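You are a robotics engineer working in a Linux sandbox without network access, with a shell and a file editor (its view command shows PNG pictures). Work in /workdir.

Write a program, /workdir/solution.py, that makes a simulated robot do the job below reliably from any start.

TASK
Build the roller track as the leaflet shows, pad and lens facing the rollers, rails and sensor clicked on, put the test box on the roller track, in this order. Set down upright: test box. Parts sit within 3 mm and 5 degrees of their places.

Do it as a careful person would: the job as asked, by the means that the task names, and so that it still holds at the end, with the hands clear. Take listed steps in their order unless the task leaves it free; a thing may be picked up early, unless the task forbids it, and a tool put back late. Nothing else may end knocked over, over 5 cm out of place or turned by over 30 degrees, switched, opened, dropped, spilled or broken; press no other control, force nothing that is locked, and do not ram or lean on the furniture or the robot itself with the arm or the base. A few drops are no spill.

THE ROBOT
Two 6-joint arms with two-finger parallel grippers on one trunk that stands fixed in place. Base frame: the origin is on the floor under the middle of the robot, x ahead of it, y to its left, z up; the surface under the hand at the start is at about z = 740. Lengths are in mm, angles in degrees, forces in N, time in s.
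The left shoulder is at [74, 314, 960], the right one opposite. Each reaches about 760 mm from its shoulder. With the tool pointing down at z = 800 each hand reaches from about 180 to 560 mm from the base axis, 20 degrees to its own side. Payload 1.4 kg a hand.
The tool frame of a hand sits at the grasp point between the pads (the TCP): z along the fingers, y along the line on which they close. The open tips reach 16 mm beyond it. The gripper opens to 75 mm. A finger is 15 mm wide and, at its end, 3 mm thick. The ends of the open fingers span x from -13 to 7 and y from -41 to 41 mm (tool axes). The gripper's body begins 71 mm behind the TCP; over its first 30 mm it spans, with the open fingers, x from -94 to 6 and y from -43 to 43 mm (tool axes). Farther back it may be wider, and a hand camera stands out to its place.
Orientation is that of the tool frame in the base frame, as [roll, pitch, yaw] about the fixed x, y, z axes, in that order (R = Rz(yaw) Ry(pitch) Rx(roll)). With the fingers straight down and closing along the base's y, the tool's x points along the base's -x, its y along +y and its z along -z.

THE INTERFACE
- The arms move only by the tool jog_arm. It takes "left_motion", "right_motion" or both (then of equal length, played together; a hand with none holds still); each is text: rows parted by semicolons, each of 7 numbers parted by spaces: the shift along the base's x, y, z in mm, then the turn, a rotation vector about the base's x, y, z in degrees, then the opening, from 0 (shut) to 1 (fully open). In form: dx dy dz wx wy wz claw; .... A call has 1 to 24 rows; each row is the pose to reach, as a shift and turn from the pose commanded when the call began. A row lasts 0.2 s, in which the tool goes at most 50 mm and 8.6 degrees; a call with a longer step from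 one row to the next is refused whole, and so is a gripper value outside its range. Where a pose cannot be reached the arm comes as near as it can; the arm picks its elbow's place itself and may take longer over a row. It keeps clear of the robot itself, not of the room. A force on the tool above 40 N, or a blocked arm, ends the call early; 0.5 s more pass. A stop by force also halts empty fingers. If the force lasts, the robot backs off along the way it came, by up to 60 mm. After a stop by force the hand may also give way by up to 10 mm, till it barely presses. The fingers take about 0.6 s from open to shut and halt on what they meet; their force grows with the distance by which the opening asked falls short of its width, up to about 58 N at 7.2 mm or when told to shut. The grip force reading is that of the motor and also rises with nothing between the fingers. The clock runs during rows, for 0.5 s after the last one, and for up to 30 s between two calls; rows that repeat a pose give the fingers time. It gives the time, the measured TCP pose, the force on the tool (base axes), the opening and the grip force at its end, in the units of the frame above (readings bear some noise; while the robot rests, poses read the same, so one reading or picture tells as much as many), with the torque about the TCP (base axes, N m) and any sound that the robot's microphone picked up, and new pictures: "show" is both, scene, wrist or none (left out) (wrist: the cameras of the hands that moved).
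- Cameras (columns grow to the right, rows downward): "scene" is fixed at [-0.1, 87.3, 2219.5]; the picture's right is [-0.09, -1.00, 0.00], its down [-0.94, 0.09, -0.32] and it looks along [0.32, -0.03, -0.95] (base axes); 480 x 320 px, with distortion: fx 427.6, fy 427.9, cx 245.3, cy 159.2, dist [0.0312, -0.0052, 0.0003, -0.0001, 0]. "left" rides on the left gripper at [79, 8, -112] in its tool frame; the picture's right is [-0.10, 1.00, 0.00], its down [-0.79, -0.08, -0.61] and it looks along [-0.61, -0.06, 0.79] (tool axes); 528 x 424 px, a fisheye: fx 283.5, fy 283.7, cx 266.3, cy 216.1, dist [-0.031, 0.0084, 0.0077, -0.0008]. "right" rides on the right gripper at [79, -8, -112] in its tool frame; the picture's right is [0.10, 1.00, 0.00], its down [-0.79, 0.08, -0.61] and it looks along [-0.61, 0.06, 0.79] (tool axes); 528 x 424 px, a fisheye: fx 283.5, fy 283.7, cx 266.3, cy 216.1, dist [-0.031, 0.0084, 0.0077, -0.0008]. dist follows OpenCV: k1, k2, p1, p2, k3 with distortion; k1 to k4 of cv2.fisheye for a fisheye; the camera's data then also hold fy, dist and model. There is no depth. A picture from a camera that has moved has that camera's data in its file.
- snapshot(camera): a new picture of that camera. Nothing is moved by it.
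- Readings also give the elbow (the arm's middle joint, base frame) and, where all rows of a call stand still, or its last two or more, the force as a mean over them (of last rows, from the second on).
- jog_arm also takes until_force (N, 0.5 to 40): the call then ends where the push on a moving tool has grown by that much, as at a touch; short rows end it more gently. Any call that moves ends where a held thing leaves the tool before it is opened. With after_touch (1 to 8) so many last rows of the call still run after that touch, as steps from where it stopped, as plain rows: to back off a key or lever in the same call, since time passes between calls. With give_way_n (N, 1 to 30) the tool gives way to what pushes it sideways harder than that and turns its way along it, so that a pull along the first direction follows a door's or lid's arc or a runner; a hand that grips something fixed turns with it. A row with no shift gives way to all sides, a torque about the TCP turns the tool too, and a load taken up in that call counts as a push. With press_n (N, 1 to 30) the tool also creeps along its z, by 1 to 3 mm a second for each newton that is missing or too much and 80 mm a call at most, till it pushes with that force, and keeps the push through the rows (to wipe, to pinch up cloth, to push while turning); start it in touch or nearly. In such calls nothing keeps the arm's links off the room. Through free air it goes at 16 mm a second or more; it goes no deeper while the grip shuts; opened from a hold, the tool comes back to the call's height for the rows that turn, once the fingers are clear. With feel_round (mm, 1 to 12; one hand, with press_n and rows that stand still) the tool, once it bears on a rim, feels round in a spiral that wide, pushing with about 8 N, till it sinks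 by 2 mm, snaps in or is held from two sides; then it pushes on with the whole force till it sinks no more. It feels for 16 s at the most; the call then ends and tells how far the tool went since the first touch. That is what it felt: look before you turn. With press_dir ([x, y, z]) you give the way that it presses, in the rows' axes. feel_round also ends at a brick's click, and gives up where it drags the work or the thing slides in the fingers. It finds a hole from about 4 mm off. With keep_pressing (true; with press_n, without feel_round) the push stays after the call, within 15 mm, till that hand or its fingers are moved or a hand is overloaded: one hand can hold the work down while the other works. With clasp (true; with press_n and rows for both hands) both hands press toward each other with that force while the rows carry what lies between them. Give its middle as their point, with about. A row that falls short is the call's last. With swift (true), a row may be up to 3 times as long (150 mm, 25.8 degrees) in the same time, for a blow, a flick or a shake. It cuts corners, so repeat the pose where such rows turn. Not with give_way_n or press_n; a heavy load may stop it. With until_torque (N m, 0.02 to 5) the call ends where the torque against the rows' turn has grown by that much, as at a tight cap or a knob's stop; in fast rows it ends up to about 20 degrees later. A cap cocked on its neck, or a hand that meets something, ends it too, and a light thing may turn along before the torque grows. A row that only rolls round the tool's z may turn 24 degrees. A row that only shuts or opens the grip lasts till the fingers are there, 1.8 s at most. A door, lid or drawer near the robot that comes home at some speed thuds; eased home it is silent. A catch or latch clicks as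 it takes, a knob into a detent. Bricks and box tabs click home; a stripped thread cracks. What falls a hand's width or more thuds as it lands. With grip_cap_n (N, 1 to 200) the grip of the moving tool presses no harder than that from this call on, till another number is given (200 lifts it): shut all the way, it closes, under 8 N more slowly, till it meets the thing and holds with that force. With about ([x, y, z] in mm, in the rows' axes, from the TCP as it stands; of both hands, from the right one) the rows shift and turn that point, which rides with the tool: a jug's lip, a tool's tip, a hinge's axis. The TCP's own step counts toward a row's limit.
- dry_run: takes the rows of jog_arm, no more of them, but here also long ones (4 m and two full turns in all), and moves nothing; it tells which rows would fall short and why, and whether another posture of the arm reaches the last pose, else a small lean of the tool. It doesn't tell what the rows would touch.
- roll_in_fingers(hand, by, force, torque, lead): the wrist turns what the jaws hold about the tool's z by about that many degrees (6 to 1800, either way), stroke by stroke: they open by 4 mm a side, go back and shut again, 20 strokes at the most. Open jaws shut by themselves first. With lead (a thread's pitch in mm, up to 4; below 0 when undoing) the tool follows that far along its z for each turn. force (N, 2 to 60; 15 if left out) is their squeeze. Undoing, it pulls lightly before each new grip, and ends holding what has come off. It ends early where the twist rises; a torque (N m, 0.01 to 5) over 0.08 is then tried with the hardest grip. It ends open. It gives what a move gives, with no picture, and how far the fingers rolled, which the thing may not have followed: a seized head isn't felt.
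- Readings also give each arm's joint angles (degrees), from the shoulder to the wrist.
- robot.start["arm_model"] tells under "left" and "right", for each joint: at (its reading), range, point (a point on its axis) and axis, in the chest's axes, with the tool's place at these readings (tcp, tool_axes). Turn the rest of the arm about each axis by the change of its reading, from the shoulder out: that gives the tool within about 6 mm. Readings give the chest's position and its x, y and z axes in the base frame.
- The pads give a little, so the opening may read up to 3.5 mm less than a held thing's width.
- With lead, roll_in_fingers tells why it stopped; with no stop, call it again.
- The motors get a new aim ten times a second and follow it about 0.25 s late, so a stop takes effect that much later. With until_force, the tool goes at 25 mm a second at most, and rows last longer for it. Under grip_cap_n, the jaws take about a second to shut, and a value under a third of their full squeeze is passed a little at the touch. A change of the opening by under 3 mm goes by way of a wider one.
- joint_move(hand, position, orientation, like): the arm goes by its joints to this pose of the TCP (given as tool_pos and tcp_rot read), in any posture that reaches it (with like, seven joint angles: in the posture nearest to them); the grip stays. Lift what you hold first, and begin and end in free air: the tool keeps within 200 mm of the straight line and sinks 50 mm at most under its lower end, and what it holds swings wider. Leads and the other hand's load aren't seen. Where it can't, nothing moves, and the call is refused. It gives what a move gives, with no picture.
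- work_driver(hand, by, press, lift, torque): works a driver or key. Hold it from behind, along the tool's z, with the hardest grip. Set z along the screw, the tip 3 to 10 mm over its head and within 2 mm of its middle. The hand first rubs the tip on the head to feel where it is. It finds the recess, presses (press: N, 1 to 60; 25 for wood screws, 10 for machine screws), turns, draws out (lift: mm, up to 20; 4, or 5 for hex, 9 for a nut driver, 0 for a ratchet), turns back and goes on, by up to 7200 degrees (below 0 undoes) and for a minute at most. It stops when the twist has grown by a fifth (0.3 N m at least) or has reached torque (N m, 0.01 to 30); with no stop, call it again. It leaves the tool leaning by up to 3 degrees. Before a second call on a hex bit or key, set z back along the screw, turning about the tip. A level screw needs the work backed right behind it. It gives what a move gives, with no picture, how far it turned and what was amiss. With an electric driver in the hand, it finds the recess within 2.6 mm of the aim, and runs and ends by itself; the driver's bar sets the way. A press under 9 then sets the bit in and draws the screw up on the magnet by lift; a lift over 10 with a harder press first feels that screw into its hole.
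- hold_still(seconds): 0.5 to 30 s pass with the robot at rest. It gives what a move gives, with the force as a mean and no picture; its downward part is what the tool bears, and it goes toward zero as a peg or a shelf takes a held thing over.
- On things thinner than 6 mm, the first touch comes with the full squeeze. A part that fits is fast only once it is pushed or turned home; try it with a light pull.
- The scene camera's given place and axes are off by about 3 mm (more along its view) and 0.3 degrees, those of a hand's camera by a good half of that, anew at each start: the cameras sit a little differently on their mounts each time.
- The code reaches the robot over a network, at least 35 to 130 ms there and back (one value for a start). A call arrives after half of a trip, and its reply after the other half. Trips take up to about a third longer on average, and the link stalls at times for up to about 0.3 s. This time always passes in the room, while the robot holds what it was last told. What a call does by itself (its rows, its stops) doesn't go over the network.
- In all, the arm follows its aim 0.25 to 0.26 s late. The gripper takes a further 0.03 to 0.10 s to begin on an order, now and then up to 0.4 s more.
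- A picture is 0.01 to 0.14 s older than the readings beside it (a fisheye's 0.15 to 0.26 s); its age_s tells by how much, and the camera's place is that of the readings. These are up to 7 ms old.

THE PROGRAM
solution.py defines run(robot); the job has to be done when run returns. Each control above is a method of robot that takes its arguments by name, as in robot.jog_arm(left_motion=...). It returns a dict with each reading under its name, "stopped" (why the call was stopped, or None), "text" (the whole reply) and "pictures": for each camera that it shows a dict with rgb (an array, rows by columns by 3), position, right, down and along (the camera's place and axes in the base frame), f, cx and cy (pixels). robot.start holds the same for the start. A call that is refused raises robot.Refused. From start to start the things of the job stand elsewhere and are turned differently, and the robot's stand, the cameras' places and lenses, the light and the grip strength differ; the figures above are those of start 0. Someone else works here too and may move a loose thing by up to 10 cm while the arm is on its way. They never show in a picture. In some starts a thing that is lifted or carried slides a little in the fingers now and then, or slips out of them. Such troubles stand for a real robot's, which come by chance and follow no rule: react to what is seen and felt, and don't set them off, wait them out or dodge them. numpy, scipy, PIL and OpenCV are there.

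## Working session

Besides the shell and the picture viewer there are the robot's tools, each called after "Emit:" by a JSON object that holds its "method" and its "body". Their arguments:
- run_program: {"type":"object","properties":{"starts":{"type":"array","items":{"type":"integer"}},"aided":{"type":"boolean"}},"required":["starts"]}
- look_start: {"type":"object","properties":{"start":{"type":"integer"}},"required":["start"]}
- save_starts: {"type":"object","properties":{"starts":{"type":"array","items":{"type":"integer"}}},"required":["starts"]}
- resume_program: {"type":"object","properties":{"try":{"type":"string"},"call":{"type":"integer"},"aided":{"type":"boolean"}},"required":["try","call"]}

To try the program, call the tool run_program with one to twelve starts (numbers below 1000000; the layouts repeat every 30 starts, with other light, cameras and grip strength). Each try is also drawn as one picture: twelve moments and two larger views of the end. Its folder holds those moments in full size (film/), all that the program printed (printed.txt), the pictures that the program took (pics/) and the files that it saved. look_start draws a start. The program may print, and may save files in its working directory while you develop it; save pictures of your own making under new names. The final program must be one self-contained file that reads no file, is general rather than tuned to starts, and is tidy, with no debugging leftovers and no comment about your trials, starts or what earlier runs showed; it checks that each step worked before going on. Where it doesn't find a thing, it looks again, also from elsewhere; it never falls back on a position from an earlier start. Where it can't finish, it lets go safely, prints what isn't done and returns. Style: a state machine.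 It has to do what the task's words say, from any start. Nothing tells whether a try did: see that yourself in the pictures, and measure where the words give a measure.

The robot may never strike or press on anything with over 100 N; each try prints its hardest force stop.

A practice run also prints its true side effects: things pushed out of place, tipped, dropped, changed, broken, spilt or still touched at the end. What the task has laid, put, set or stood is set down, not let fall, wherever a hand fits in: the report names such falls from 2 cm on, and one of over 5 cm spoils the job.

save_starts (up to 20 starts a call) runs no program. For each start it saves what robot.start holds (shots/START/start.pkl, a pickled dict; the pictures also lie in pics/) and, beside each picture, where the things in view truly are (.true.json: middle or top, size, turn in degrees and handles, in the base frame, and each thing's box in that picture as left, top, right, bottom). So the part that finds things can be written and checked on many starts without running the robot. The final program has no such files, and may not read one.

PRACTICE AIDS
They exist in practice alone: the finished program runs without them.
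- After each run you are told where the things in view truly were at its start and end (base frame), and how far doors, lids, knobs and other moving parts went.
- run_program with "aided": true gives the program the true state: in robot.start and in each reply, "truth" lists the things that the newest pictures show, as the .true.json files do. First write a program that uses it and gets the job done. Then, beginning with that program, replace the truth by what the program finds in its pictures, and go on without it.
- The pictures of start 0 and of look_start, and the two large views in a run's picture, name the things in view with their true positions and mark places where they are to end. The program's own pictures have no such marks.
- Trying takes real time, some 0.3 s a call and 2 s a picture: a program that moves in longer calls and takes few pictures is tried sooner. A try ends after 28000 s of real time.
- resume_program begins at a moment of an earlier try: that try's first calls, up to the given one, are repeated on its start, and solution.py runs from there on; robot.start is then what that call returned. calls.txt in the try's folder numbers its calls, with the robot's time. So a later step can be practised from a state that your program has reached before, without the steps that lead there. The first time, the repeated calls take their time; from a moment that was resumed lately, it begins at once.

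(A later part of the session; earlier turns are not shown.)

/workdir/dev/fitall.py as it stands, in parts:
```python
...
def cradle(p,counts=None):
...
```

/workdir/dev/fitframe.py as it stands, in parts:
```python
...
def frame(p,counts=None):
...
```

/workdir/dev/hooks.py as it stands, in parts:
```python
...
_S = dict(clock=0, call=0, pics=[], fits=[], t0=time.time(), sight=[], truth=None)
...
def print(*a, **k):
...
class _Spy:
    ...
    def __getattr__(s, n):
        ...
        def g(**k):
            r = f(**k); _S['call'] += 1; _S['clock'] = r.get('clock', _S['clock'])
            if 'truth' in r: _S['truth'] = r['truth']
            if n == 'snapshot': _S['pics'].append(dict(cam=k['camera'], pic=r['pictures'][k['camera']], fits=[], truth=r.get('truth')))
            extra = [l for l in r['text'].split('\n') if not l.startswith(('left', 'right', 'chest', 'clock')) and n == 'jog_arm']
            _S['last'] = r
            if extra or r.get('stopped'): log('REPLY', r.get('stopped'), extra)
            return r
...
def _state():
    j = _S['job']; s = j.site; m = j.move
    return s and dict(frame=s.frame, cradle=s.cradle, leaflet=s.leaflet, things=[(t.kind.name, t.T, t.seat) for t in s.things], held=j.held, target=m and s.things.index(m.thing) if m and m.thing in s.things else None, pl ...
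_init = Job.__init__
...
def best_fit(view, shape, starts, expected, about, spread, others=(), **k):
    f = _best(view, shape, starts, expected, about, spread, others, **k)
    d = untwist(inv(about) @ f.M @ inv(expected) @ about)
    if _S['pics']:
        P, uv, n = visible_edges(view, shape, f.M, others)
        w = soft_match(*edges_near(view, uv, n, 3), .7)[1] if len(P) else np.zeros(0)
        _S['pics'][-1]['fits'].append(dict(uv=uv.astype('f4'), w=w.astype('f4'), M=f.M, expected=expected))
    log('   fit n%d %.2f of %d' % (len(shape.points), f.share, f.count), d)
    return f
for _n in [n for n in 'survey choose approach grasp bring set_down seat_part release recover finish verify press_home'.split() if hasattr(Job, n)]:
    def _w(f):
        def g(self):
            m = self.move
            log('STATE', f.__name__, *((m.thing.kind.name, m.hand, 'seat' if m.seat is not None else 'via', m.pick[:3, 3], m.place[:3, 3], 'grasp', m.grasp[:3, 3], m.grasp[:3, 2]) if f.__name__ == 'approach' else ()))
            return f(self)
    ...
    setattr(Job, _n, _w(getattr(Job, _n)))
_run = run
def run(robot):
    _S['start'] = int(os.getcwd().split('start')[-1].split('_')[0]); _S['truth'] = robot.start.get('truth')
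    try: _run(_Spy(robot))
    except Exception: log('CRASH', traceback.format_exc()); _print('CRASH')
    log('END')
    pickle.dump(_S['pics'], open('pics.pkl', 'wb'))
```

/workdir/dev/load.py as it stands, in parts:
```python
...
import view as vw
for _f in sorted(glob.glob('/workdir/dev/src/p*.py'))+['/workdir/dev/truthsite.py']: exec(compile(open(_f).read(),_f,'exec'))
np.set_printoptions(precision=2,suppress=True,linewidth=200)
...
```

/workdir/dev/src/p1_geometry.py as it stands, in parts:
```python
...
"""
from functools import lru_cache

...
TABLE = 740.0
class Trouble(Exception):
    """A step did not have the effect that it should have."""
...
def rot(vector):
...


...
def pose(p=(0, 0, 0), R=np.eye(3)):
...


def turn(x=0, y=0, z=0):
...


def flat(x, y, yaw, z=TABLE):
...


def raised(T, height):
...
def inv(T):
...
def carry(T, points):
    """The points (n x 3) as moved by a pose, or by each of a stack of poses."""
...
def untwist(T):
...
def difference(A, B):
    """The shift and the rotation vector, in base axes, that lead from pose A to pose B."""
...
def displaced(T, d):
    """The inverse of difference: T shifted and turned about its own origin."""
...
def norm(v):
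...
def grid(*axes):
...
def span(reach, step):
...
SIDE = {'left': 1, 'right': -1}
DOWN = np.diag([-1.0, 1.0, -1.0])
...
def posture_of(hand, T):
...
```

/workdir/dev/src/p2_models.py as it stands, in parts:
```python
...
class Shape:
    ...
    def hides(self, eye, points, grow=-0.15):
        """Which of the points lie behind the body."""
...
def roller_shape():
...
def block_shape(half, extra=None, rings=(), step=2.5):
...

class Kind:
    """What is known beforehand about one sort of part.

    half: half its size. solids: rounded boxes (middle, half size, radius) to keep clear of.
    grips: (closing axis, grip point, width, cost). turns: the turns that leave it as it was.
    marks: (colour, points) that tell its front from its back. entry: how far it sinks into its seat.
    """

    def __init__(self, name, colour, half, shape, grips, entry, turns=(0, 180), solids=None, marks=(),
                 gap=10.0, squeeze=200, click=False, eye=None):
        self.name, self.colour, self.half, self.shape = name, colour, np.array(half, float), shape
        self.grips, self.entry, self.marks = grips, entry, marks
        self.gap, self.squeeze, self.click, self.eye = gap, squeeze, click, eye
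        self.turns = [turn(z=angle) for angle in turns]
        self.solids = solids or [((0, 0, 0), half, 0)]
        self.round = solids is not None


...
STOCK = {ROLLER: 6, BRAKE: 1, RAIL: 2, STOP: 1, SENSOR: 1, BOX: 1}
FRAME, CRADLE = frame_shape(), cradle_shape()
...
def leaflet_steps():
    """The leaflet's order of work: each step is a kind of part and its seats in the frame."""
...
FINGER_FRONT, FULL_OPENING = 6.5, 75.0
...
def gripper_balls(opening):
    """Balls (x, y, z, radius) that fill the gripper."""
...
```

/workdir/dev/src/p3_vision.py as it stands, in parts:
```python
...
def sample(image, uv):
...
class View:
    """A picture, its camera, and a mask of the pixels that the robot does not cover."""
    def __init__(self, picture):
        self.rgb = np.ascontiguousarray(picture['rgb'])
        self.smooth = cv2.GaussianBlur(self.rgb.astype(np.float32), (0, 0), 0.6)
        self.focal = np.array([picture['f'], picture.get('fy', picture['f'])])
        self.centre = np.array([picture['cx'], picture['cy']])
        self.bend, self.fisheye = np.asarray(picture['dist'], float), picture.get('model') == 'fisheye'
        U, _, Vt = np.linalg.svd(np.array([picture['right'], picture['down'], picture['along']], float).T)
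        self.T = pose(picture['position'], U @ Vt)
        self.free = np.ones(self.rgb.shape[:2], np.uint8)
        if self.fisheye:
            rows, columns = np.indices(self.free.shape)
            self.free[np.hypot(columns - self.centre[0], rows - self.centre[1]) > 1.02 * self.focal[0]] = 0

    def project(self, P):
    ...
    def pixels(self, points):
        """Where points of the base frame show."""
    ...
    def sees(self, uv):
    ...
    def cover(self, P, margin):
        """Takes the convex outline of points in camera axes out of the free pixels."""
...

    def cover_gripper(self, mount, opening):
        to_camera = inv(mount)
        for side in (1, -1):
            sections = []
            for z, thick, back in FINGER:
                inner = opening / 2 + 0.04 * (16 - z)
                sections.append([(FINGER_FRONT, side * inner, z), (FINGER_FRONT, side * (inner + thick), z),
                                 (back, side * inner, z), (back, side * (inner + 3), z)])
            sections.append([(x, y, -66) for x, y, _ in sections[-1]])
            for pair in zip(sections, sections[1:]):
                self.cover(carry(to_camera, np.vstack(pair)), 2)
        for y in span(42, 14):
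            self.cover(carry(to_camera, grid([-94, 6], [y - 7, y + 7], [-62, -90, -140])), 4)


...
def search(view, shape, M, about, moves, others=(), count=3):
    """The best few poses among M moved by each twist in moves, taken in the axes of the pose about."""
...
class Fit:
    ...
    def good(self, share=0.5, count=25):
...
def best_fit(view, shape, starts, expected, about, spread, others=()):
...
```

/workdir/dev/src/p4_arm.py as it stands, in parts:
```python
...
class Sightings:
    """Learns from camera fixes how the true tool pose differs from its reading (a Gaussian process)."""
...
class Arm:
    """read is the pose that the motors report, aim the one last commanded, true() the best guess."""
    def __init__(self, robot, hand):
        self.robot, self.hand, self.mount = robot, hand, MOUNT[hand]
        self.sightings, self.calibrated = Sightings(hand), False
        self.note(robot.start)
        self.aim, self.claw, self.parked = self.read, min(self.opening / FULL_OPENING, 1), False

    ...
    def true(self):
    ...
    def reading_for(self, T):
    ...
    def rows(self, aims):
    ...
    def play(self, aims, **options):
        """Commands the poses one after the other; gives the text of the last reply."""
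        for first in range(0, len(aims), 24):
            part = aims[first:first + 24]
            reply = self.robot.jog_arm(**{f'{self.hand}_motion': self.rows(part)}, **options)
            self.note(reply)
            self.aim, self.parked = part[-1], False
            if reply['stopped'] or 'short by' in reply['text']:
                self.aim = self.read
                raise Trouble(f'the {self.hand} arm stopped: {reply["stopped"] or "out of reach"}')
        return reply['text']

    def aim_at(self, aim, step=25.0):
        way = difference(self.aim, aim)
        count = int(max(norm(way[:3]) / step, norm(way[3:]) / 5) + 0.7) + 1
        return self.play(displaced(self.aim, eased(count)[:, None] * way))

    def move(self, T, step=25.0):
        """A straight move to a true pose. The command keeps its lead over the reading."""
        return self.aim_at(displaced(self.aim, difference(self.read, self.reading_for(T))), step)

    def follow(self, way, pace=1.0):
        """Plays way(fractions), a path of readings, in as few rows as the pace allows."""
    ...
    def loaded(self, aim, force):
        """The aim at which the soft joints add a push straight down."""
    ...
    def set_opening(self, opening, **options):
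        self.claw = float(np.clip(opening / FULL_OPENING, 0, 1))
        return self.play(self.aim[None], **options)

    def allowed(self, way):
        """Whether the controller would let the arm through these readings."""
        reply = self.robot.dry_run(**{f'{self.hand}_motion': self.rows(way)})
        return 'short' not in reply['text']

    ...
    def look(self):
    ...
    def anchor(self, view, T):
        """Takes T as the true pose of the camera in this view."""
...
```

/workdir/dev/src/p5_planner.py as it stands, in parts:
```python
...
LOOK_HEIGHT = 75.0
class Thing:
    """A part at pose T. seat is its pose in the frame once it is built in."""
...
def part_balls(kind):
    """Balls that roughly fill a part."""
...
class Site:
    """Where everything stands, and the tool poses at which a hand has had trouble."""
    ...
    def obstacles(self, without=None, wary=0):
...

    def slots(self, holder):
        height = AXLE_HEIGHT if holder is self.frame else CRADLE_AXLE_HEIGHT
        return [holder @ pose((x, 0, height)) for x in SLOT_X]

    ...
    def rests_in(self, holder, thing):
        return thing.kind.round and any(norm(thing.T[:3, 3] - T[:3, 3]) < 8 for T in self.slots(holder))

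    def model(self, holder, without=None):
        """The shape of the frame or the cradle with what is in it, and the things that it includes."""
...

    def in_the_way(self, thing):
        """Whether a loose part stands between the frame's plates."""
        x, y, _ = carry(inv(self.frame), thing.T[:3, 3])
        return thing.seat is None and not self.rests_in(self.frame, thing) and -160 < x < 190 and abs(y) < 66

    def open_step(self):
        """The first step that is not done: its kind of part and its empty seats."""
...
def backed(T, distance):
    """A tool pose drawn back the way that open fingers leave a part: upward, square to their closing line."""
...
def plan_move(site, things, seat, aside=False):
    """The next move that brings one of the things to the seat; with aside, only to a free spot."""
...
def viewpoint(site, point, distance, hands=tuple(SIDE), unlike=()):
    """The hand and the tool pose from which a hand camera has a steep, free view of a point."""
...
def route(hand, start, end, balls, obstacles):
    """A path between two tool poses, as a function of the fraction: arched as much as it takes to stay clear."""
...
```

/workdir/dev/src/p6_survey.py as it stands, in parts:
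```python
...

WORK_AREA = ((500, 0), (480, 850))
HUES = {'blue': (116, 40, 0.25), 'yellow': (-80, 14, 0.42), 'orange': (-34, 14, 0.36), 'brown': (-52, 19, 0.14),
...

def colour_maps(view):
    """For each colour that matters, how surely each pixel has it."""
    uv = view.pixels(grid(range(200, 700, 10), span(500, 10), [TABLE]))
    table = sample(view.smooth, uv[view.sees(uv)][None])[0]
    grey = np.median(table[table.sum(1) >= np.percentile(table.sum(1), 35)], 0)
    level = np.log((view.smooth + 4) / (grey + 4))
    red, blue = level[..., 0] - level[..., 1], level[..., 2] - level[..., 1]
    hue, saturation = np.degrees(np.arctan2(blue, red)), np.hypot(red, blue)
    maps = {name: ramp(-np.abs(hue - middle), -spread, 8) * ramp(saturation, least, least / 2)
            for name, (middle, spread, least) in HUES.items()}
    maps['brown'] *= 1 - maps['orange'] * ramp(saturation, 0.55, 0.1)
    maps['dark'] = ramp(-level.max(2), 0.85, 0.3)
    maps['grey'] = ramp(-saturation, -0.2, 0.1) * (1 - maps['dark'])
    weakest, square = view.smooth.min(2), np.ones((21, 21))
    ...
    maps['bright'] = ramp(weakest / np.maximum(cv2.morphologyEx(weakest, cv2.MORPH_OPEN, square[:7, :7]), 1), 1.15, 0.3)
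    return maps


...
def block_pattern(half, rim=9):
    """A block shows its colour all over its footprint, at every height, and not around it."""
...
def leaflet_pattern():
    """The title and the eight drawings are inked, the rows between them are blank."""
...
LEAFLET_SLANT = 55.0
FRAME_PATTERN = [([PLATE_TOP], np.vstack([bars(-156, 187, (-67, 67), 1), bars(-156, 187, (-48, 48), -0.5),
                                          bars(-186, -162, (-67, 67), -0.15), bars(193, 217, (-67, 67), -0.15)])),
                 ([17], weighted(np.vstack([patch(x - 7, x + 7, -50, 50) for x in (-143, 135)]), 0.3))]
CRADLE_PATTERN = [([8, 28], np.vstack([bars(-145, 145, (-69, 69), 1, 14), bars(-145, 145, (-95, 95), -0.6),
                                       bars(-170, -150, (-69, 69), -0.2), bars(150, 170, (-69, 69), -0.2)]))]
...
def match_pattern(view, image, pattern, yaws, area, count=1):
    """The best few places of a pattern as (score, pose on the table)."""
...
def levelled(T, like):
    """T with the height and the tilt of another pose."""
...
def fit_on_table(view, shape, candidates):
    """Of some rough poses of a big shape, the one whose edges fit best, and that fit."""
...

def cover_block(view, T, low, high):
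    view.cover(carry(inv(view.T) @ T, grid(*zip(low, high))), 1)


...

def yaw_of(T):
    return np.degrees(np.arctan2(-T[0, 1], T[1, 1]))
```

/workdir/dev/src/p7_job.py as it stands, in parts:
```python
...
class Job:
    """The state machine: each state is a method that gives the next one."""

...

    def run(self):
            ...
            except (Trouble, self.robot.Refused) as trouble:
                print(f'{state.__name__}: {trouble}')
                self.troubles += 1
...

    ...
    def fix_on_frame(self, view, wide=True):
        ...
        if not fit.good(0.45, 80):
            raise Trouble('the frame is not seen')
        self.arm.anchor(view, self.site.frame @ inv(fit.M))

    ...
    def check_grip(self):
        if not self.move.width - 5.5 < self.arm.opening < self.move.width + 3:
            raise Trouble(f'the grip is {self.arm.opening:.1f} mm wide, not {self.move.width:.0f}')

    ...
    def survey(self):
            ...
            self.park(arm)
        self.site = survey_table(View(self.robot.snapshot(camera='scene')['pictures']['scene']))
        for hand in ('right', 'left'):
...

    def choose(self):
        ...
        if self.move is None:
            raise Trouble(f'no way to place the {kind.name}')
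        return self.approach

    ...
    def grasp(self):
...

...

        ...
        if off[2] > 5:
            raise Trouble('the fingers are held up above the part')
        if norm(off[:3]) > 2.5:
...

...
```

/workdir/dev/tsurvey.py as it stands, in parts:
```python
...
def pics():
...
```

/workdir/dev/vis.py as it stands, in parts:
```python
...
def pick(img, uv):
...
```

```bash
cd /workdir/dev; python3 - <<'E'
import re
def edit(p,*pairs):
    s=open(p).read()
    for a,b in pairs:
        assert a in s,(p,a)
        s=s.replace(a,b)
    open(p,'w').write(s)
p='/workdir/dev/src/p2_models.py'
s=open(p).read()
a=s.index('class Kind:'); b=s.index('STOCK = ')
s=s[:a]+'''def skin_of(half):
    """Points on the faces of a block, a little way in from its edges."""
    inner = [np.linspace(2.5 - h, h - 2.5, int(h / 4) + 2) for h in half]
    return np.vstack([grid(*inner[:axis], [-half[axis], half[axis]], *inner[axis + 1:]) for axis in range(3)])


@dataclass(eq=False)
class Kind:
    """What is known beforehand about one sort of part."""
    name: str
    colour: str
    half: tuple                 # half its size
    shape: Shape
    grips: list                 # (closing axis, grip point, width, cost)
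    entry: float                # how far it sinks into its seat
    feet: list                  # where it meets its seat
    wiggle: tuple               # how far it is rubbed about to find its seat: along x, along y, round z
    click: bool = False
    marks: tuple = ()           # (colour, points) that tell its front from its back
    round: bool = False
    gap: float = 10.0           # the room on each side between it and the open fingers
    squeeze: float = 200.0
    eye: tuple = None           # a point that the hand camera should see while it is held

    def __post_init__(self):
        self.half = np.array(self.half, float)
        self.turns = [turn(z=angle) for angle in ([0] if self.marks else [0, 180])]
        if self.round:
            self.solids = [((0, 0, 0), (0, 49, 0), 12.5), ((0, 0, 0), (0, 68, 0), 4)]
            self.skin = np.vstack([carry(turn(y=angle), grid([0], span(50, 10), [12.5])) for angle in range(0, 360, 30)])
        else:
            self.solids, self.skin = [((0, 0, 0), self.half, 0)], skin_of(self.half)


def roller_kind(name, colour):
    return Kind(name, colour, (12.5, 72, 12.5), roller_shape(), round=True, gap=5.5,
                grips=[(0, (0, y, z), 25, abs(y) / 10 + (z - 3) / 2) for y in (0, -22, 22) for z in (3, 9)],
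                entry=18, feet=[(0, -67, 0), (0, 67, 0)], wiggle=(2.5, 0, 0.8))


ROLLER = roller_kind('track roller', 'grey')
BRAKE = roller_kind('brake roller', 'blue')
RAIL = Kind('guide rail', 'blue', (142.5, 7, 13),
            block_shape((142.3, 7, 13), rings=[(2, (x, 0, 13), 3.85) for x in (-105, 105)] * 2, step=2),
            grips=[(1, (x, 0, 8), 14, (x / 28) ** 2) for x in span(120, 15)], eye=(105, 0, 13),
            entry=13.5, feet=[(-105, 0, -13), (105, 0, -13)], wiggle=(3, 5, 0.7), click=True)
STOP = Kind('end stop', 'yellow', (7, 76, 31), block_shape((6.8, 75.5, 31), (-10.8, -6.8, -44, 44, -1, 25)),
            grips=[(0, (-2, y, 21), 18, abs(y) / 10) for y in (0, -25, 25)] + [(0, (0, y, 21), 14, 25) for y in (-64, 64)],
            entry=30, feet=[(0, -67, -31), (0, 67, -31)], wiggle=(3, 0, 1),
            marks=(('dark', grid([-11], span(36, 9), [4, 12, 20])), ('yellow', grid([7], span(36, 9), [4, 12, 20]))))
SENSOR = Kind('photo sensor', 'orange', (11, 9, 25), block_shape((10.6, 8.8, 25), rings=[(2, (0, 3, 26), 1.8)], step=1.2),
              grips=[(axis, (0, 0, z), width, 4 * axis + (z - 9) / 2) for axis, width in ((0, 22), (1, 18)) for z in (9, 18)],
              entry=11, feet=[(0, 0, -25)], wiggle=(3.5, 3.5, 2), click=True,
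              marks=(('green', grid(span(0.8, 0.8), 3 + span(0.8, 0.8), [26])),))
BOX = Kind('test box', 'brown', (65, 27.5, 35), block_shape((64.6, 27.2, 35), step=3), squeeze=30,
           grips=[(1, (x, 0, 19), 55, abs(x) / 3) for x in (0, -20, 20)],
           entry=6, feet=[(0, 0, -35)], wiggle=(0, 0, 0))
'''+s[b:]
open(p,'w').write(s)
edit('/workdir/dev/src/p1_geometry.py',('from functools import lru_cache','from dataclasses import dataclass\nfrom functools import lru_cache'))
edit('/workdir/dev/src/p4_arm.py',
 ("self.aim, self.parked = part[-1], False\n","self.aim, self.parked = part[-1], False\n            self.snaps += sum(line.count('snap') for line in reply['text'].split('\\n') if line.startswith('heard'))\n"),
 ("self.sightings, self.calibrated = Sightings(hand), False","self.sightings, self.calibrated, self.snaps = Sightings(hand), False, 0"),
 ('''"""Commands the poses one after the other; gives the text of the last reply."""''','''"""Commands the poses one after the other."""'''),
 ("        return reply['text']\n",""),
 ("        return self.play(displaced(","        self.play(displaced("),("        return self.aim_at(","        self.aim_at("),("        return self.play(self.aim[None]","        self.play(self.aim[None]"),
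 ('''    def allowed(self, way):
        """Whether the controller would let the arm through these readings."""
        reply = self.robot.dry_run(**{f'{self.hand}_motion': self.rows(way)})
        return 'short' not in reply['text']''','''    def aim_for(self, T):
        """The aim that takes the tool to a true pose close by; it keeps its lead over the reading."""
        return displaced(self.aim, difference(self.read, self.reading_for(T)))

    def reaches(self, T):
        """Whether the controller would let the tool go straight to a true pose."""
        return 'short' not in self.robot.dry_run(**{f'{self.hand}_motion': self.rows(self.aim_for(T)[None])})['text']'''),
 ('''        """A straight move to a true pose. The command keeps its lead over the reading."""
        self.aim_at(displaced(self.aim, difference(self.read, self.reading_for(T))), step)''','''        self.aim_at(self.aim_for(T), step)'''))
edit('/workdir/dev/src/p3_vision.py',
 ("    def cover_gripper(self",'''    def without(self, blocks):
        """A copy of the view with blocks (pose, low corner, high corner) covered."""
        view = copy.copy(self)
        view.free = self.free.copy()
        for T, low, high in blocks:
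            corners = grid(*(np.linspace(a, b, 4) for a, b in zip(low, high)))
            view.cover(carry(inv(self.T) @ T, corners), 1)
        return view

    def cover_gripper(self'''),
 ("        self.free = np.ones(","        self.colours, self.free = None, np.ones("))
edit('/workdir/dev/src/p1_geometry.py',('from dataclasses','import copy\nfrom dataclasses'))
p='/workdir/dev/src/p6_survey.py'
edit(p,("WORK_AREA = ((500, 0), (480, 850))","WORK_AREA = ((480, 0), (390, 660))"),
 ('''def colour_maps(view):
    """For each colour that matters, how surely each pixel has it."""
''','''def colours(view):
    """For each colour that matters, how surely each pixel has it."""
    if view.colours:
        return view.colours
'''),("    return maps\n","    view.colours = maps\n    return maps\n"))
s=open(p).read()
a=s.index('def cover_block')
s=s[:a]+'''def yaw_of(T):
    return np.degrees(np.arctan2(-T[0, 1], T[1, 1]))


def colour_share(view, colour, shape, T, points, others=()):
    """The share of those points on a shape's surface that show in a colour, and how many show at all."""
    M = inv(view.T) @ T
    P = carry(M, points)
    shown = view.sees(view.project(P)) & ~shape.hides(inv(M)[:3, 3], points, -0.45)
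    for other, M_other in others:
        shown &= ~other.hides(inv(M_other)[:3, 3], carry(inv(M_other), P), 1.5)
    if not shown.any():
        return 0.0, 0
    return sample(colours(view)[colour], view.project(P[shown])[None]).mean(), shown.sum()


def has_colour(view, kind, T, others=()):
    return colour_share(view, kind.colour, kind.shape, T, kind.skin, others)[0] > 0.6


def marks_share(view, kind, T, others=()):
    """How well the marks that tell a part's front from its back agree with a pose."""
    results = [colour_share(view, colour, kind.shape, T, points, others) for colour, points in kind.marks]
    return sum(share * count for share, count in results) / max(sum(count for _, count in results), 5)


def block_of(thing, margin=0):
    return thing.T, -thing.kind.half - margin, thing.kind.half + margin


def known_blocks(site, but=None):
    """The blocks that fill all that is on the map and has a colour."""
    blocks = [(site.leaflet, (-212, 0, 0), (212, 297, 0)), (site.cradle, (-148, -81, 0), (148, 81, 38))]
    blocks += [block_of(thing, 3) for thing in site.things if thing is not but and thing.kind is not ROLLER]
    return [block for block in blocks if block[0] is not None]


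def find_frame(view):
    found = match_pattern(view, colours(view)['bright'], FRAME_PATTERN, range(0, 360, 4), ((480, 0), (250, 400)), 3)
    T, fit = fit_on_table(view, FRAME, [T @ flip for _, T in found for flip in (np.eye(4), flat(31, 0, 180, 0))])
    return T if fit.good(0.4, 200) else None


def find_leaflet(view):
    (score, T), = match_pattern(view, colours(view)['ink'], leaflet_pattern(), range(-135, -44, 6), ((650, 0), (300, 500)))
    return T @ turn(x=LEAFLET_SLANT) if score > 0.25 else None


def find_cradle(view):
    (score, T), = match_pattern(view, colours(view)['brown'], CRADLE_PATTERN, range(-90, 90, 4), WORK_AREA)
    return T if score > 0.3 else None


def roller_in_cradle(view, T):
    """The kind of roller that lies in the slot at T, if any: an empty slot shows wood."""
    uv = view.pixels(carry(T, grid([-5, 0, 5], span(45, 5), [11])))[None]
    blue, brown = (sample(colours(view)[colour], uv).mean() for colour in ('blue', 'brown'))
    return BRAKE if blue > 0.5 else ROLLER if brown < 0.4 else None


def find_block(view, kind, area=WORK_AREA):
    """The best place for an upright part by its colour, and the score of that place."""
    yaws = range(0, 180, int(min(600 / kind.half.max(), 30)))
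    (score, T), = match_pattern(view, colours(view)[kind.colour] - 0.35, block_pattern(kind.half), yaws, area)
    return raised(T, kind.half[2]), score


def take_stock(site, view):
    """Adds to the map what it lacks and the view shows."""
    colours(view)
    if site.frame is None:
        site.frame = find_frame(view)
    if site.leaflet is None:
        site.leaflet = find_leaflet(view)
    if site.cradle is None:
        site.cradle = find_cradle(view.without(known_blocks(site)))
        for T in site.slots(site.cradle) if site.cradle is not None else ():
            kind = roller_in_cradle(view, T)
            if kind in site.missing():
                site.things.append(Thing(kind, T))
    for kind in site.missing():
        if not kind.round:
            T, score = find_block(view.without(known_blocks(site)), kind)
            log('found', kind.name, round(score, 2), T[:2, 3], round(yaw_of(T)))
            if score > 0.3:
                site.things.append(Thing(kind, T))
'''
open(p,'w').write(s)
edit('/workdir/dev/src/p5_planner.py',
 ("    def slots(self, holder):",'''    def missing(self):
        return [kind for kind, count in STOCK.items() for _ in range(count - sum(t.kind is kind for t in self.things))]

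    def slots(self, holder):'''),
 ("return thing.kind.round and any(","return thing.kind.round and holder is not None and any("),
 ('''        """Whether a loose part stands between the frame's plates."""
        x, y, _ = carry(inv(self.frame), thing.T[:3, 3])
        return thing.seat is None and not self.rests_in(self.frame, thing) and -160 < x < 190 and abs(y) < 66''',
 '''        """Whether a loose part reaches in between the frame's plates."""
        x, y, _ = carry(inv(self.frame) @ thing.T, thing.kind.skin).T
        return thing.seat is None and not self.rests_in(self.frame, thing) and ((x > -145) & (x < 174) & (np.abs(y) < 66)).any()'''))
E
cat > src/p7_worker.py <<'E'


# ---------------------------------------------------------------------------------------------
# Moving about and seeing from the hand
# ---------------------------------------------------------------------------------------------

CAMERA_TURNS = grid([0], [0], [-8, 0, 8], span(6, 0.6), span(6, 0.6), span(3, 1.5))
TABLE_SHIFTS = grid(span(20, 2.5), span(20, 2.5), span(8, 4), [0], [0], span(9, 3))
SEAT_SHIFTS = grid(span(10, 2), span(10, 2), span(14, 2), [0], [0], [0])
SLIDES = grid(span(14, 2), span(1.5, 1.5), span(12, 2), [0], span(14, 2), [0])


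class Worker:
    """The two arms and the map. arm is the one at work; held is the pose in its tool of the part that it holds."""

    def __init__(self, robot):
        self.robot, self.site = robot, Site()
        self.arms = {hand: Arm(robot, hand) for hand in SIDE}
        self.arm, self.move, self.held = self.arms['right'], None, None

    def load(self):
        return None if self.held is None else self.move.thing

    def travel(self, T, pace=1.0):
        arm, balls = self.arm, gripper_balls(round(self.arm.opening))
        if self.load():
            load = part_balls(self.load().kind)
            balls = np.vstack([balls, np.c_[carry(self.held, load[:, :3]), load[:, 3] + 8]])
        arm.follow(route(arm.hand, arm.aim, arm.reading_for(T), balls, self.site.obstacles(self.load())), pace)

    def park(self, hand):
        self.arm = self.arms[hand]
        if not self.arm.parked:
            self.travel(pose((130, 530 * SIDE[hand], 1000), rot((0, 0, 60 * SIDE[hand])) @ DOWN))
            self.arm.parked = True

    def take_turn(self, hand):
        self.park('left' if hand == 'right' else 'right')
        self.arm = self.arms[hand]

    def look_at(self, point, distance, hands=tuple(SIDE), unlike=()):
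        hand, T = viewpoint(self.site, point, distance, hands, unlike)
        self.take_turn(hand)
        self.travel(T)
        return self.arm.look()

    def hiders(self, view, but=()):
        """The shapes that may hide something else in a view, with their poses in the camera's axes."""
        return [(thing.kind.shape, inv(self.arm.mount) @ self.held if thing is self.load() else inv(view.T) @ thing.T)
                for thing in self.site.things if thing not in but]

    def fix_on_frame(self, view, wide=True):
        """Finds the camera's true pose from the frame and what is built into it."""
        shape, inside = self.site.model(self.site.frame, self.load())
        expected = inv(view.T) @ self.site.frame
        others = self.hiders(view, inside + [t for t in self.site.things if t is not self.load() and self.site.rests_in(self.site.cradle, t)])
        starts = [expected] + (search(view, shape, expected, np.eye(4), CAMERA_TURNS, others) if wide else [])
        fit = best_fit(view, shape, starts, expected, inv(self.arm.mount), (6, 6, 6, 2, 2, 2), others)
        if not fit.good(0.5, 80):
            return self.fix_on_frame(view) if not wide else self.fail('the frame is not seen')
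        self.arm.anchor(view, self.site.frame @ inv(fit.M))

    @staticmethod
    def fail(reason):
        raise Trouble(reason)

    def fit_standing(self, view, shape, guesses, others):
        """The fit of a shape that stands on the table near one of the guesses."""
        fits = []
        for T in guesses:
            expected, about = inv(view.T) @ T, inv(view.T) @ pose(T[:3, 3])
            starts = [expected] + search(view, shape, expected, about, TABLE_SHIFTS, others, 1 + 2 // len(guesses))
            fits.append(best_fit(view, shape, starts, expected, about, (20, 20, 4, 1, 1, 10), others))
        return max(fits, key=lambda fit: fit.share)

    def find_cradle(self, view):
        site = self.site
        shape, inside = site.model(site.cradle, self.load())
        fit = self.fit_standing(view, shape, [site.cradle], self.hiders(view, inside))
        if not fit.good(0.55, 80):
            raise Trouble('the cradle is not where it was')
        T = levelled(view.T @ fit.M, site.cradle)
        self.arm.anchor(view, T @ inv(fit.M))
        for roller in inside:
            roller.T = T @ inv(site.cradle) @ roller.T
        site.cradle = T

    def find_on_table(self, view, thing):
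        """Finds a loose part by its colour and its edges, and tells its front from its back by its marks."""
        kind, others = thing.kind, self.hiders(view, [thing]) + [(FRAME, inv(view.T) @ self.site.frame)]
        colours(view)
        T, score = find_block(view.without(known_blocks(self.site, thing)), kind, (thing.T[:2, 3], (120, 120)))
        log('   colour', round(score, 2), difference(thing.T, T)[:2], round(yaw_of(T) - yaw_of(thing.T)))
        angles = (0, 22.5, 45, 67.5) if kind is SENSOR else (0,)
        fit = self.fit_standing(view, kind.shape, [thing.T] + [T @ turn(z=angle) for angle in angles], others)
        if kind.marks:
            about = inv(view.T) @ pose((view.T @ fit.M)[:3, 3])
            turned = [fit.M @ turn(z=angle) for angle in range(0, 360, 90 if kind is SENSOR else 180)]
            fits = [self.fit_standing(view, kind.shape, [levelled(view.T @ M, thing.T)], others) for M in turned]
            ratings = [f.share + marks_share(view, kind, view.T @ f.M, others) for f in fits]
            log('   facing', np.array2string(np.array(ratings), precision=2))
            fit = fits[np.argmax(ratings)]
            thing.facing_known = np.diff(sorted(ratings))[-1] > 0.3
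        if not (fit.good(0.55, 20) and has_colour(view, kind, view.T @ fit.M, others)):
            raise Trouble(f'the {kind.name} is not where it was')
        T = levelled(view.T @ fit.M, thing.T)
        self.arm.anchor(view, T @ inv(fit.M))
        thing.T = max((T @ flip for flip in kind.turns), key=lambda option: option[:3, 0] @ thing.T[:3, 0])

    def find_in_holder(self, view, thing, holder):
        """Finds a part in or on the frame or the cradle; the camera's pose is known."""
        shape, inside = self.site.model(holder, thing)
        others = self.hiders(view, inside + [thing]) + [(shape, inv(view.T) @ holder)]
        expected = inv(view.T) @ thing.T
        starts = [expected] + search(view, thing.kind.shape, expected, expected, SEAT_SHIFTS, others, 2)
        fit = best_fit(view, thing.kind.shape, starts, expected, expected, (3, 4, 3, 2, 2, 2), others)
        if not (fit.good(0.55, 15) and has_colour(view, thing.kind, view.T @ fit.M, others)):
            raise Trouble(f'the {thing.kind.name} is not where it should be')
        return view.T @ fit.M

    def find(self, view, thing, wide=True):
        """Brings the pose of a loose part up to date."""
        site = self.site
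        if site.rests_in(site.cradle, thing):
            self.find_cradle(view)
            thing.T = thing.T @ pose((0, (inv(thing.T) @ self.find_in_holder(view, thing, site.cradle))[1, 3], 0))
        elif thing.T[2, 3] > TABLE + thing.kind.half[2] + 15 and site.over_frame(thing):
            self.fix_on_frame(view, wide)
            thing.T = self.find_in_holder(view, thing, site.frame)
        else:
            if site.over_frame(thing):
                self.fix_on_frame(view, wide)
            self.find_on_table(view, thing)

    def find_in_hand(self, view, wide):
        kind, about = self.move.thing.kind, inv(self.arm.mount)
        expected = about @ self.held
        starts = [expected] + (search(view, kind.shape, expected, about, SLIDES, count=2) if wide else [])
        fit = best_fit(view, kind.shape, starts, expected, about, (5, 1.5, 5, 0.5, 5, 0.5))
        if not (fit.good(0.6, 15) and has_colour(view, kind, view.T @ fit.M)):
            return self.find_in_hand(view, True) if not wide else self.fail(f'the {kind.name} is not seen in the hand')
        self.held = self.arm.mount @ fit.M

    def gripping(self):
        return self.move.width - 5.5 < self.arm.opening < self.move.width + 3

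    def check_grip(self):
        if not self.gripping():
            raise Trouble(f'the grip is {self.arm.opening:.1f} mm wide, not {self.move.width:.0f}')
E
git -C /workdir/dev init -q 2>/dev/null; mv src/p7_job.py old_p7_job.py
cat > src/p8_job.py <<'E'


# ---------------------------------------------------------------------------------------------
# The job
# ---------------------------------------------------------------------------------------------

HOVER = 5.0
LOOKOUTS = [(420, 0), (380, -330), (380, 330), (600, -200), (600, 200), (240, -150), (240, 150), (330, -520), (330, 520)]


class Job(Worker):
    """The state machine: each state is a method that gives the next one."""

    def __init__(self, robot):
        super().__init__(robot)
        self.troubles = self.attempts = 0
        self.landing = self.lead = None

    def run(self):
        state = self.survey
        while state:
            try:
                state = state()
            except (Trouble, self.robot.Refused) as trouble:
                print(f'{state.__name__}: {trouble}')
                self.troubles += 1
                state = self.recover if self.troubles < 8 else None

    def survey(self):
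        site = self.site
        for hand in SIDE:
            self.park(hand)
        before = site.things
        site.things, site.cradle = [t for t in before if t.seat is not None or site.rests_in(site.frame, t)], None
        take_stock(site, View(self.robot.snapshot(camera='scene')['pictures']['scene']))
        for x, y in LOOKOUTS:
            if site.missing() or site.frame is None:
                take_stock(site, self.look_at(np.array([x, y, TABLE]), 380))
        if site.missing() or site.frame is None:
            print('not found:', [kind.name for kind in site.missing()])
            return self.finish
        for hand, arm in self.arms.items():
            if not arm.sightings.places:
                self.fix_on_frame(self.look_at(site.frame[:3, 3], 320, [hand]))
        return self.choose

    def choose(self):
        site = self.site
        kind, seats = site.open_step()
        if kind is None:
            return self.finish
        if not all(thing.facing_known for thing in site.things):
            return self.inspect
        self.attempts = 0
        blocking = [thing for thing in site.things if site.in_the_way(thing) and thing.kind is not kind]
        if blocking:
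            seat = next(seats[0] for kind, seats in leaflet_steps() if kind is blocking[0].kind)
            self.move, _ = plan_move(site, blocking[:1], seat, aside=True)
        else:
            seat = max(seats, key=lambda s: norm((site.frame @ s)[:2, 3] - site.cradle[:2, 3])) if kind.round else seats[0]
            self.move, _ = plan_move(site, [t for t in site.things if t.kind is kind and t.seat is None], seat)
        if self.move is None:
            print(f'no way to place the {kind.name}')
            return self.finish
        return self.approach

    def inspect(self):
        """Looks at a part from close by, to tell its front from its back."""
        thing, rays = next(thing for thing in self.site.things if not thing.facing_known), []
        while not thing.facing_known:
            if len(rays) == 4:
                raise Trouble(f'the front of the {thing.kind.name} is not seen')
            view = self.look_at(thing.T[:3, 3] + (0, 0, thing.kind.half[2]), 190, unlike=rays)
            self.find(view, thing)
            rays.append(self.arm.true()[:3, :3] @ (-0.21, 0, 0.978))
        return self.choose

    def approach(self):
        move, thing = self.move, self.move.thing
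        self.take_turn(move.hand)
        self.arm.claw = move.opening / FULL_OPENING
        planned = thing.T @ move.pick
        self.travel(backed(planned, LOOK_HEIGHT))
        return self.grasp if self.still_there(planned, True) else self.choose

    def still_there(self, planned, wide):
        """Looks at the part that is to be picked up: whether the planned grasp still fits it."""
        self.find(self.arm.look(), self.move.thing, wide)
        moved = difference(planned, self.move.thing.T @ self.move.pick)
        log('   moved', moved)
        return norm(moved[:3]) < 14 and norm(moved[3:]) < 6

    def grasp(self):
        arm, move, thing = self.arm, self.move, self.move.thing
        planned = thing.T @ move.pick
        if not arm.reaches(planned):
            self.site.shunned[arm.hand].append(planned)
            return self.choose
        tips = carry(planned, grid([-7, 7], [-move.opening / 2, move.opening / 2], [16]))
        clearance = carry(thing.T, thing.kind.skin)[:, 2].max() + 9 - tips[:, 2].min()
        for _ in range(4):
            arm.move(backed(thing.T @ move.pick, clearance))
            if not self.still_there(planned, False):
                arm.move(backed(arm.true(), 40))
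                return self.choose
            off = untwist(inv(backed(thing.T @ move.pick, clearance)) @ arm.true())
            log('   hover', off)
            if abs(off[1]) < 0.35 * thing.kind.gap and norm(off[:3]) < 5 and norm(off[3:]) < 2.5:
                break
        target = thing.T @ move.pick
        arm.move(target, step=12)
        off = difference(target, arm.true())
        log('   down', off)
        if off[2] > 6:
            raise Trouble('the fingers are held up above the part')
        if norm(off[:3]) > 3:
            arm.move(target)
        arm.set_opening(0, grip_cap_n=thing.kind.squeeze)
        self.held = inv(move.grasp)
        self.check_grip()
        arm.move(raised(arm.true(), LOOK_HEIGHT), step=20)
        self.check_grip()
        return self.bring

    def bring(self):
        move = self.move
        self.travel(raised(move.place @ inv(self.held), move.thing.kind.entry + 35), 0.8)
        self.check_grip()
        self.measure(wide=True)
        return self.align

    def measure(self, wide=False):
        """Looks at the held part and at what it is to go into; gives its feet's offsets from their places."""
        site, move, view = self.site, self.move, self.arm.look()
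        self.find_in_hand(view, wide)
        if move.seat is not None or site.rests_in(site.frame, Thing(move.thing.kind, move.place)):
            self.fix_on_frame(view, wide)
        elif move.thing.kind.round:
            before = site.cradle
            self.find_cradle(view)
            move.place = site.cradle @ inv(before) @ move.place
        return self.offsets()

    def offsets(self):
        part, place, feet = self.arm.true() @ self.held, self.move.place, self.move.thing.kind.feet
        off = (carry(part, feet) - carry(place, feet)) @ self.axes()
        log('   feet', *off, 'turn', difference(place, part)[3:] @ self.axes())
        return off

    def axes(self):
        return rot((0, 0, yaw_of(self.move.place)))

    def aim_for_part(self, height):
        return displaced(self.arm.aim, difference(self.arm.true(), raised(self.move.place, height) @ inv(self.held)))

    def align(self):
        arm, move, kind = self.arm, self.move, self.move.thing.kind
        if move.seat is None and not kind.round:
            return self.set_down
        for _ in range(4):
            arm.aim_at(self.aim_for_part(kind.entry + HOVER), 12)
            off = self.measure() - (0, 0, kind.entry + HOVER)
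            if np.abs(off[:, :2]).max() < 2 and np.abs(off[:, 2]).max() < 4:
                break
        self.landing, self.lead = self.aim_for_part(kind.entry), difference(arm.read, arm.aim)
        arm.snaps = 0
        return self.find_seat if kind.click else self.push_home

    def rub(self, rows, size, depths, forces):
        """Wiggles the part about its landing pose; the depth and the push go from their first to their last value."""
        k, fraction = np.arange(rows), np.linspace(0, 1, rows)
        waves = np.c_[np.sin(3 * np.pi * fraction) if self.move.thing.kind.click else np.sin(1.4 * k), np.sin(1.4 * k), np.sin(0.85 * k)]
        waves = np.vstack([waves * size * self.move.thing.kind.wiggle, np.zeros((2, 3))])
        depth, force = (np.interp(np.r_[fraction, 1, 1], (0, 0.8), values) for values in (depths, forces))
        shifts = np.c_[waves[:, :2], -depth] @ self.axes().T
        aims = displaced(self.landing @ self.held, np.c_[shifts, waves[:, 2:] * (0, 0, 1)]) @ inv(self.held)
        self.arm.play(np.array([self.arm.loaded(aim, push) for aim, push in zip(aims, force)]))

    def correct_landing(self):
        shift = difference(self.arm.true() @ self.held, self.move.place) * (1, 1, 0, 0, 0, 1)
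        self.landing = displaced(self.landing @ self.held, shift) @ inv(self.held)

    def find_seat(self):
        """Rubs a part over its pins with a light push till it drops onto them."""
        entry = self.move.thing.kind.entry
        for _ in range(5):
            self.rub(22, 1, (0, 0), (1, 3.5))
            off = self.measure()
            if off[:, 2].min() < entry - 4 and np.abs(off[:, :2]).max() > 5:
                break
            if off[:, 2].max() < entry - 4.5:
                return self.push_home
            self.arm.aim_at(raised(self.landing, HOVER * (off[:, 2].min() > entry - 3)))
            self.correct_landing()
        raise Trouble(f'the {self.move.thing.kind.name} does not find its pins')

    def push_home(self):
        arm, kind = self.arm, self.move.thing.kind
        depth = kind.entry * kind.click
        for force in (2, 5, 8, 12, 16) if kind is not BOX else (1, 2, 3):
            self.rub(8, 0.3 if kind.click else 1, (depth, kind.entry), (force - 2, force))
            off, depth = self.measure(), kind.entry
            if arm.snaps if kind.click else off[:, 2].max() < 3 and np.abs(off[:, :2].mean(0)).max() < 1.8:
                return self.release
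            if not kind.click:
                self.correct_landing()
                if off[:, 2].max() > kind.entry - 4 and kind is not BOX:
                    arm.aim_at(raised(self.landing, HOVER))
                    depth = 0
        raise Trouble(f'the {kind.name} does not go home')

    def set_down(self):
        """Stands a part on the table."""
        self.arm.aim_at(self.aim_for_part(12), 12)
        self.lead = difference(self.arm.read, self.arm.aim)
        self.arm.aim_at(self.arm.loaded(self.aim_for_part(-2), 3), 6)
        self.offsets()
        return self.release

    def release(self):
        arm, move, thing = self.arm, self.move, self.move.thing
        arm.aim_at(raised(displaced(arm.read, self.lead), -3))
        thing.T = flat(*move.place[:2, 3], yaw_of(move.place), move.place[2, 3])
        arm.set_opening(move.opening)
        self.held = None
        arm.move(backed(arm.true(), LOOK_HEIGHT), step=20)
        return self.verify

    def verify(self):
        move, thing = self.move, self.move.thing
        place = thing.T
        self.find(self.arm.look(), thing)
        off = untwist(inv(place) @ thing.T)
        log('seated', off)
        if move.seat is not None and norm(off[:2]) < 2.4 and abs(off[2]) < 4:
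            thing.seat, thing.T = move.seat, self.site.frame @ move.seat @ pose(off[:3] @ place[:3, :3].T @ self.site.frame[:3, :3] * (1, 1, 0))
        elif move.seat is not None:
            self.troubles += 0.5
        return self.choose

    def recover(self):
        arm = self.arm
        if self.held is not None and self.gripping():
            arm.aim_at(raised(displaced(arm.read, self.lead if self.lead is not None else np.zeros(6)), 45), 8)
            self.attempts += 1
            return self.bring if self.attempts < 3 else None
        self.held = None
        if self.move:
            self.site.shunned[arm.hand].append(self.move.thing.T @ self.move.pick)
        arm.move(backed(arm.true(), 60))
        return self.survey

    def finish(self):
        for hand in SIDE:
            self.park(hand)


def run(robot):
    Job(robot).run()
E
python3 - <<'E'
p='/workdir/dev/src/p5_planner.py'
s=open(p).read()
s=s.replace("    def in_the_way(self",'''    def over_frame(self, thing):
        x, y, _ = carry(inv(self.frame), thing.T[:3, 3])
        return -170 < x < 200 and -90 < y < 115

    def in_the_way(self''')
open(p,'w').write(s)
p='/workdir/dev/hooks.py'
s=open(p).read()
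s=s.replace("'survey choose approach grasp bring set_down seat_part release recover finish verify press_home'","'survey choose inspect approach grasp bring align find_seat push_home set_down release recover finish verify press_home review put_by give_up'")
s=s.replace("return s and dict(","return dict(")
s=s.replace("m.pick[:3, 3], m.place[:3, 3]","m.thing.T[:3, 3], m.place[:3, 3], 'tool', (m.thing.T@m.pick)[:3, 2], (m.place@m.grasp)[:3, 2]")
s=s.replace("            if 'truth' in r: _S['truth'] = r['truth']\n","""            if 'truth' in r:
                _S['truth'] = r['truth']
""")
s=s.replace("    _S['start'] = int(","    cv2.setNumThreads(1); _S['start'] = int(")
s=s.replace("log('   fit n%d %.2f of %d' % (len(shape.points), f.share, f.count), d)","log('      fit n%d %.2f of %d' % (len(shape.points), f.share, f.count), d)")
s=s.replace("_run = run\n","""_hc = colour_share
def colour_share(view, colour, *a, **k):
    r = _hc(view, colour, *a, **k); log('      colour', colour, '%.2f of %d' % r); return r
_run = run
""")
open(p,'w').write(s)
p='/workdir/dev/load.py'
s=open(p).read().replace("for _f in","log=lambda *a:None\nfor _f in")
open(p,'w').write(s)
E
./build.sh; python3 -m pyflakes ../solution.py 2>&1 | head; cat > m.py <<'E'
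from load import *
log=print
for f in sorted(glob.glob('/workdir/runs/011*/pics.pkl'))[:2]:
    site=Site(); take_stock(site,View(pickle.load(open(f,'rb'))[0]['pic'])); print(site.missing())
    for h in SIDE: print(posture_of(h,viewpoint(site,site.frame[:3,3],320,[h])[1]))
    for t in site.things:
        if t.kind.marks: h,T=viewpoint(site,t.T[:3,3]+(0,0,25),190); print(h,posture_of(h,T),T[:3,3])
    for x,y in LOOKOUTS: h,T=viewpoint(site,np.array([x,y,TABLE]),380); print(x,y,h,posture_of(h,T))
E
python3 m.py | head -24
```

```text
1780 ../solution.py
python3.13: No module named pyflakes
[]
[-54.58 488.22 130.54 -14.91   1.63 -93.91]
[ 11.51 334.07 134.52 -14.79   2.5  -90.62]
right [-42.03 378.19  76.42   0.    -0.    -1.18] [ 308.84 -523.09  870.12]
right [ -9.23 494.02  34.84 -29.64   4.83 -91.58] [ 637.04 -335.16  854.64]
420 0 left [-32.82 361.15 191.76 -14.89  -1.8   93.25]
380 -330 right [  6.49 200.69 187.79 -14.69  -3.04  88.55]
380 330 left [ -6.49 200.69 187.79 -14.69   3.04 -88.55]
600 -200 right [ 16.04 426.19 187.79 -14.93  -1.43  94.64]
600 200 left [-16.04 426.19 187.79 -14.93   1.43 -94.64]
240 -150 right [ 37.23 165.94 202.91 -14.99   0.67 -17.52]
240 150 left [-37.23 165.94 202.91 -14.99  -0.67  17.52]
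330 -520 right [-28.72 227.06 187.79 -14.76  -2.69  89.9 ]
330 520 left [ 28.72 227.06 187.79 -14.76   2.69 -89.9 ]
[]
[-21.87 371.52 134.52 -14.83  -2.25  91.58]
[ 35.06 446.89 134.52 -14.89   1.87 -93.01]
right [ -1.29 455.15  76.42   0.    -0.    32.5 ] [ 477.4  -333.07  870.12]
right [ -3.69 350.36  40.72  15.     0.33  -1.23] [ 324.41 -315.16  851.47]
420 0 left [-32.82 361.15 191.76 -14.89  -1.8   93.25]
380 -330 right [  6.49 200.69 187.79 -14.69  -3.04  88.55]
380 330 left [ -6.49 200.69 187.79 -14.69   3.04 -88.55]
600 -200 right [ 16.04 426.19 187.79 -14.93  -1.43  94.64]
600 200 left [-16.04 426.19 187.79 -14.93   1.43 -94.64]
```

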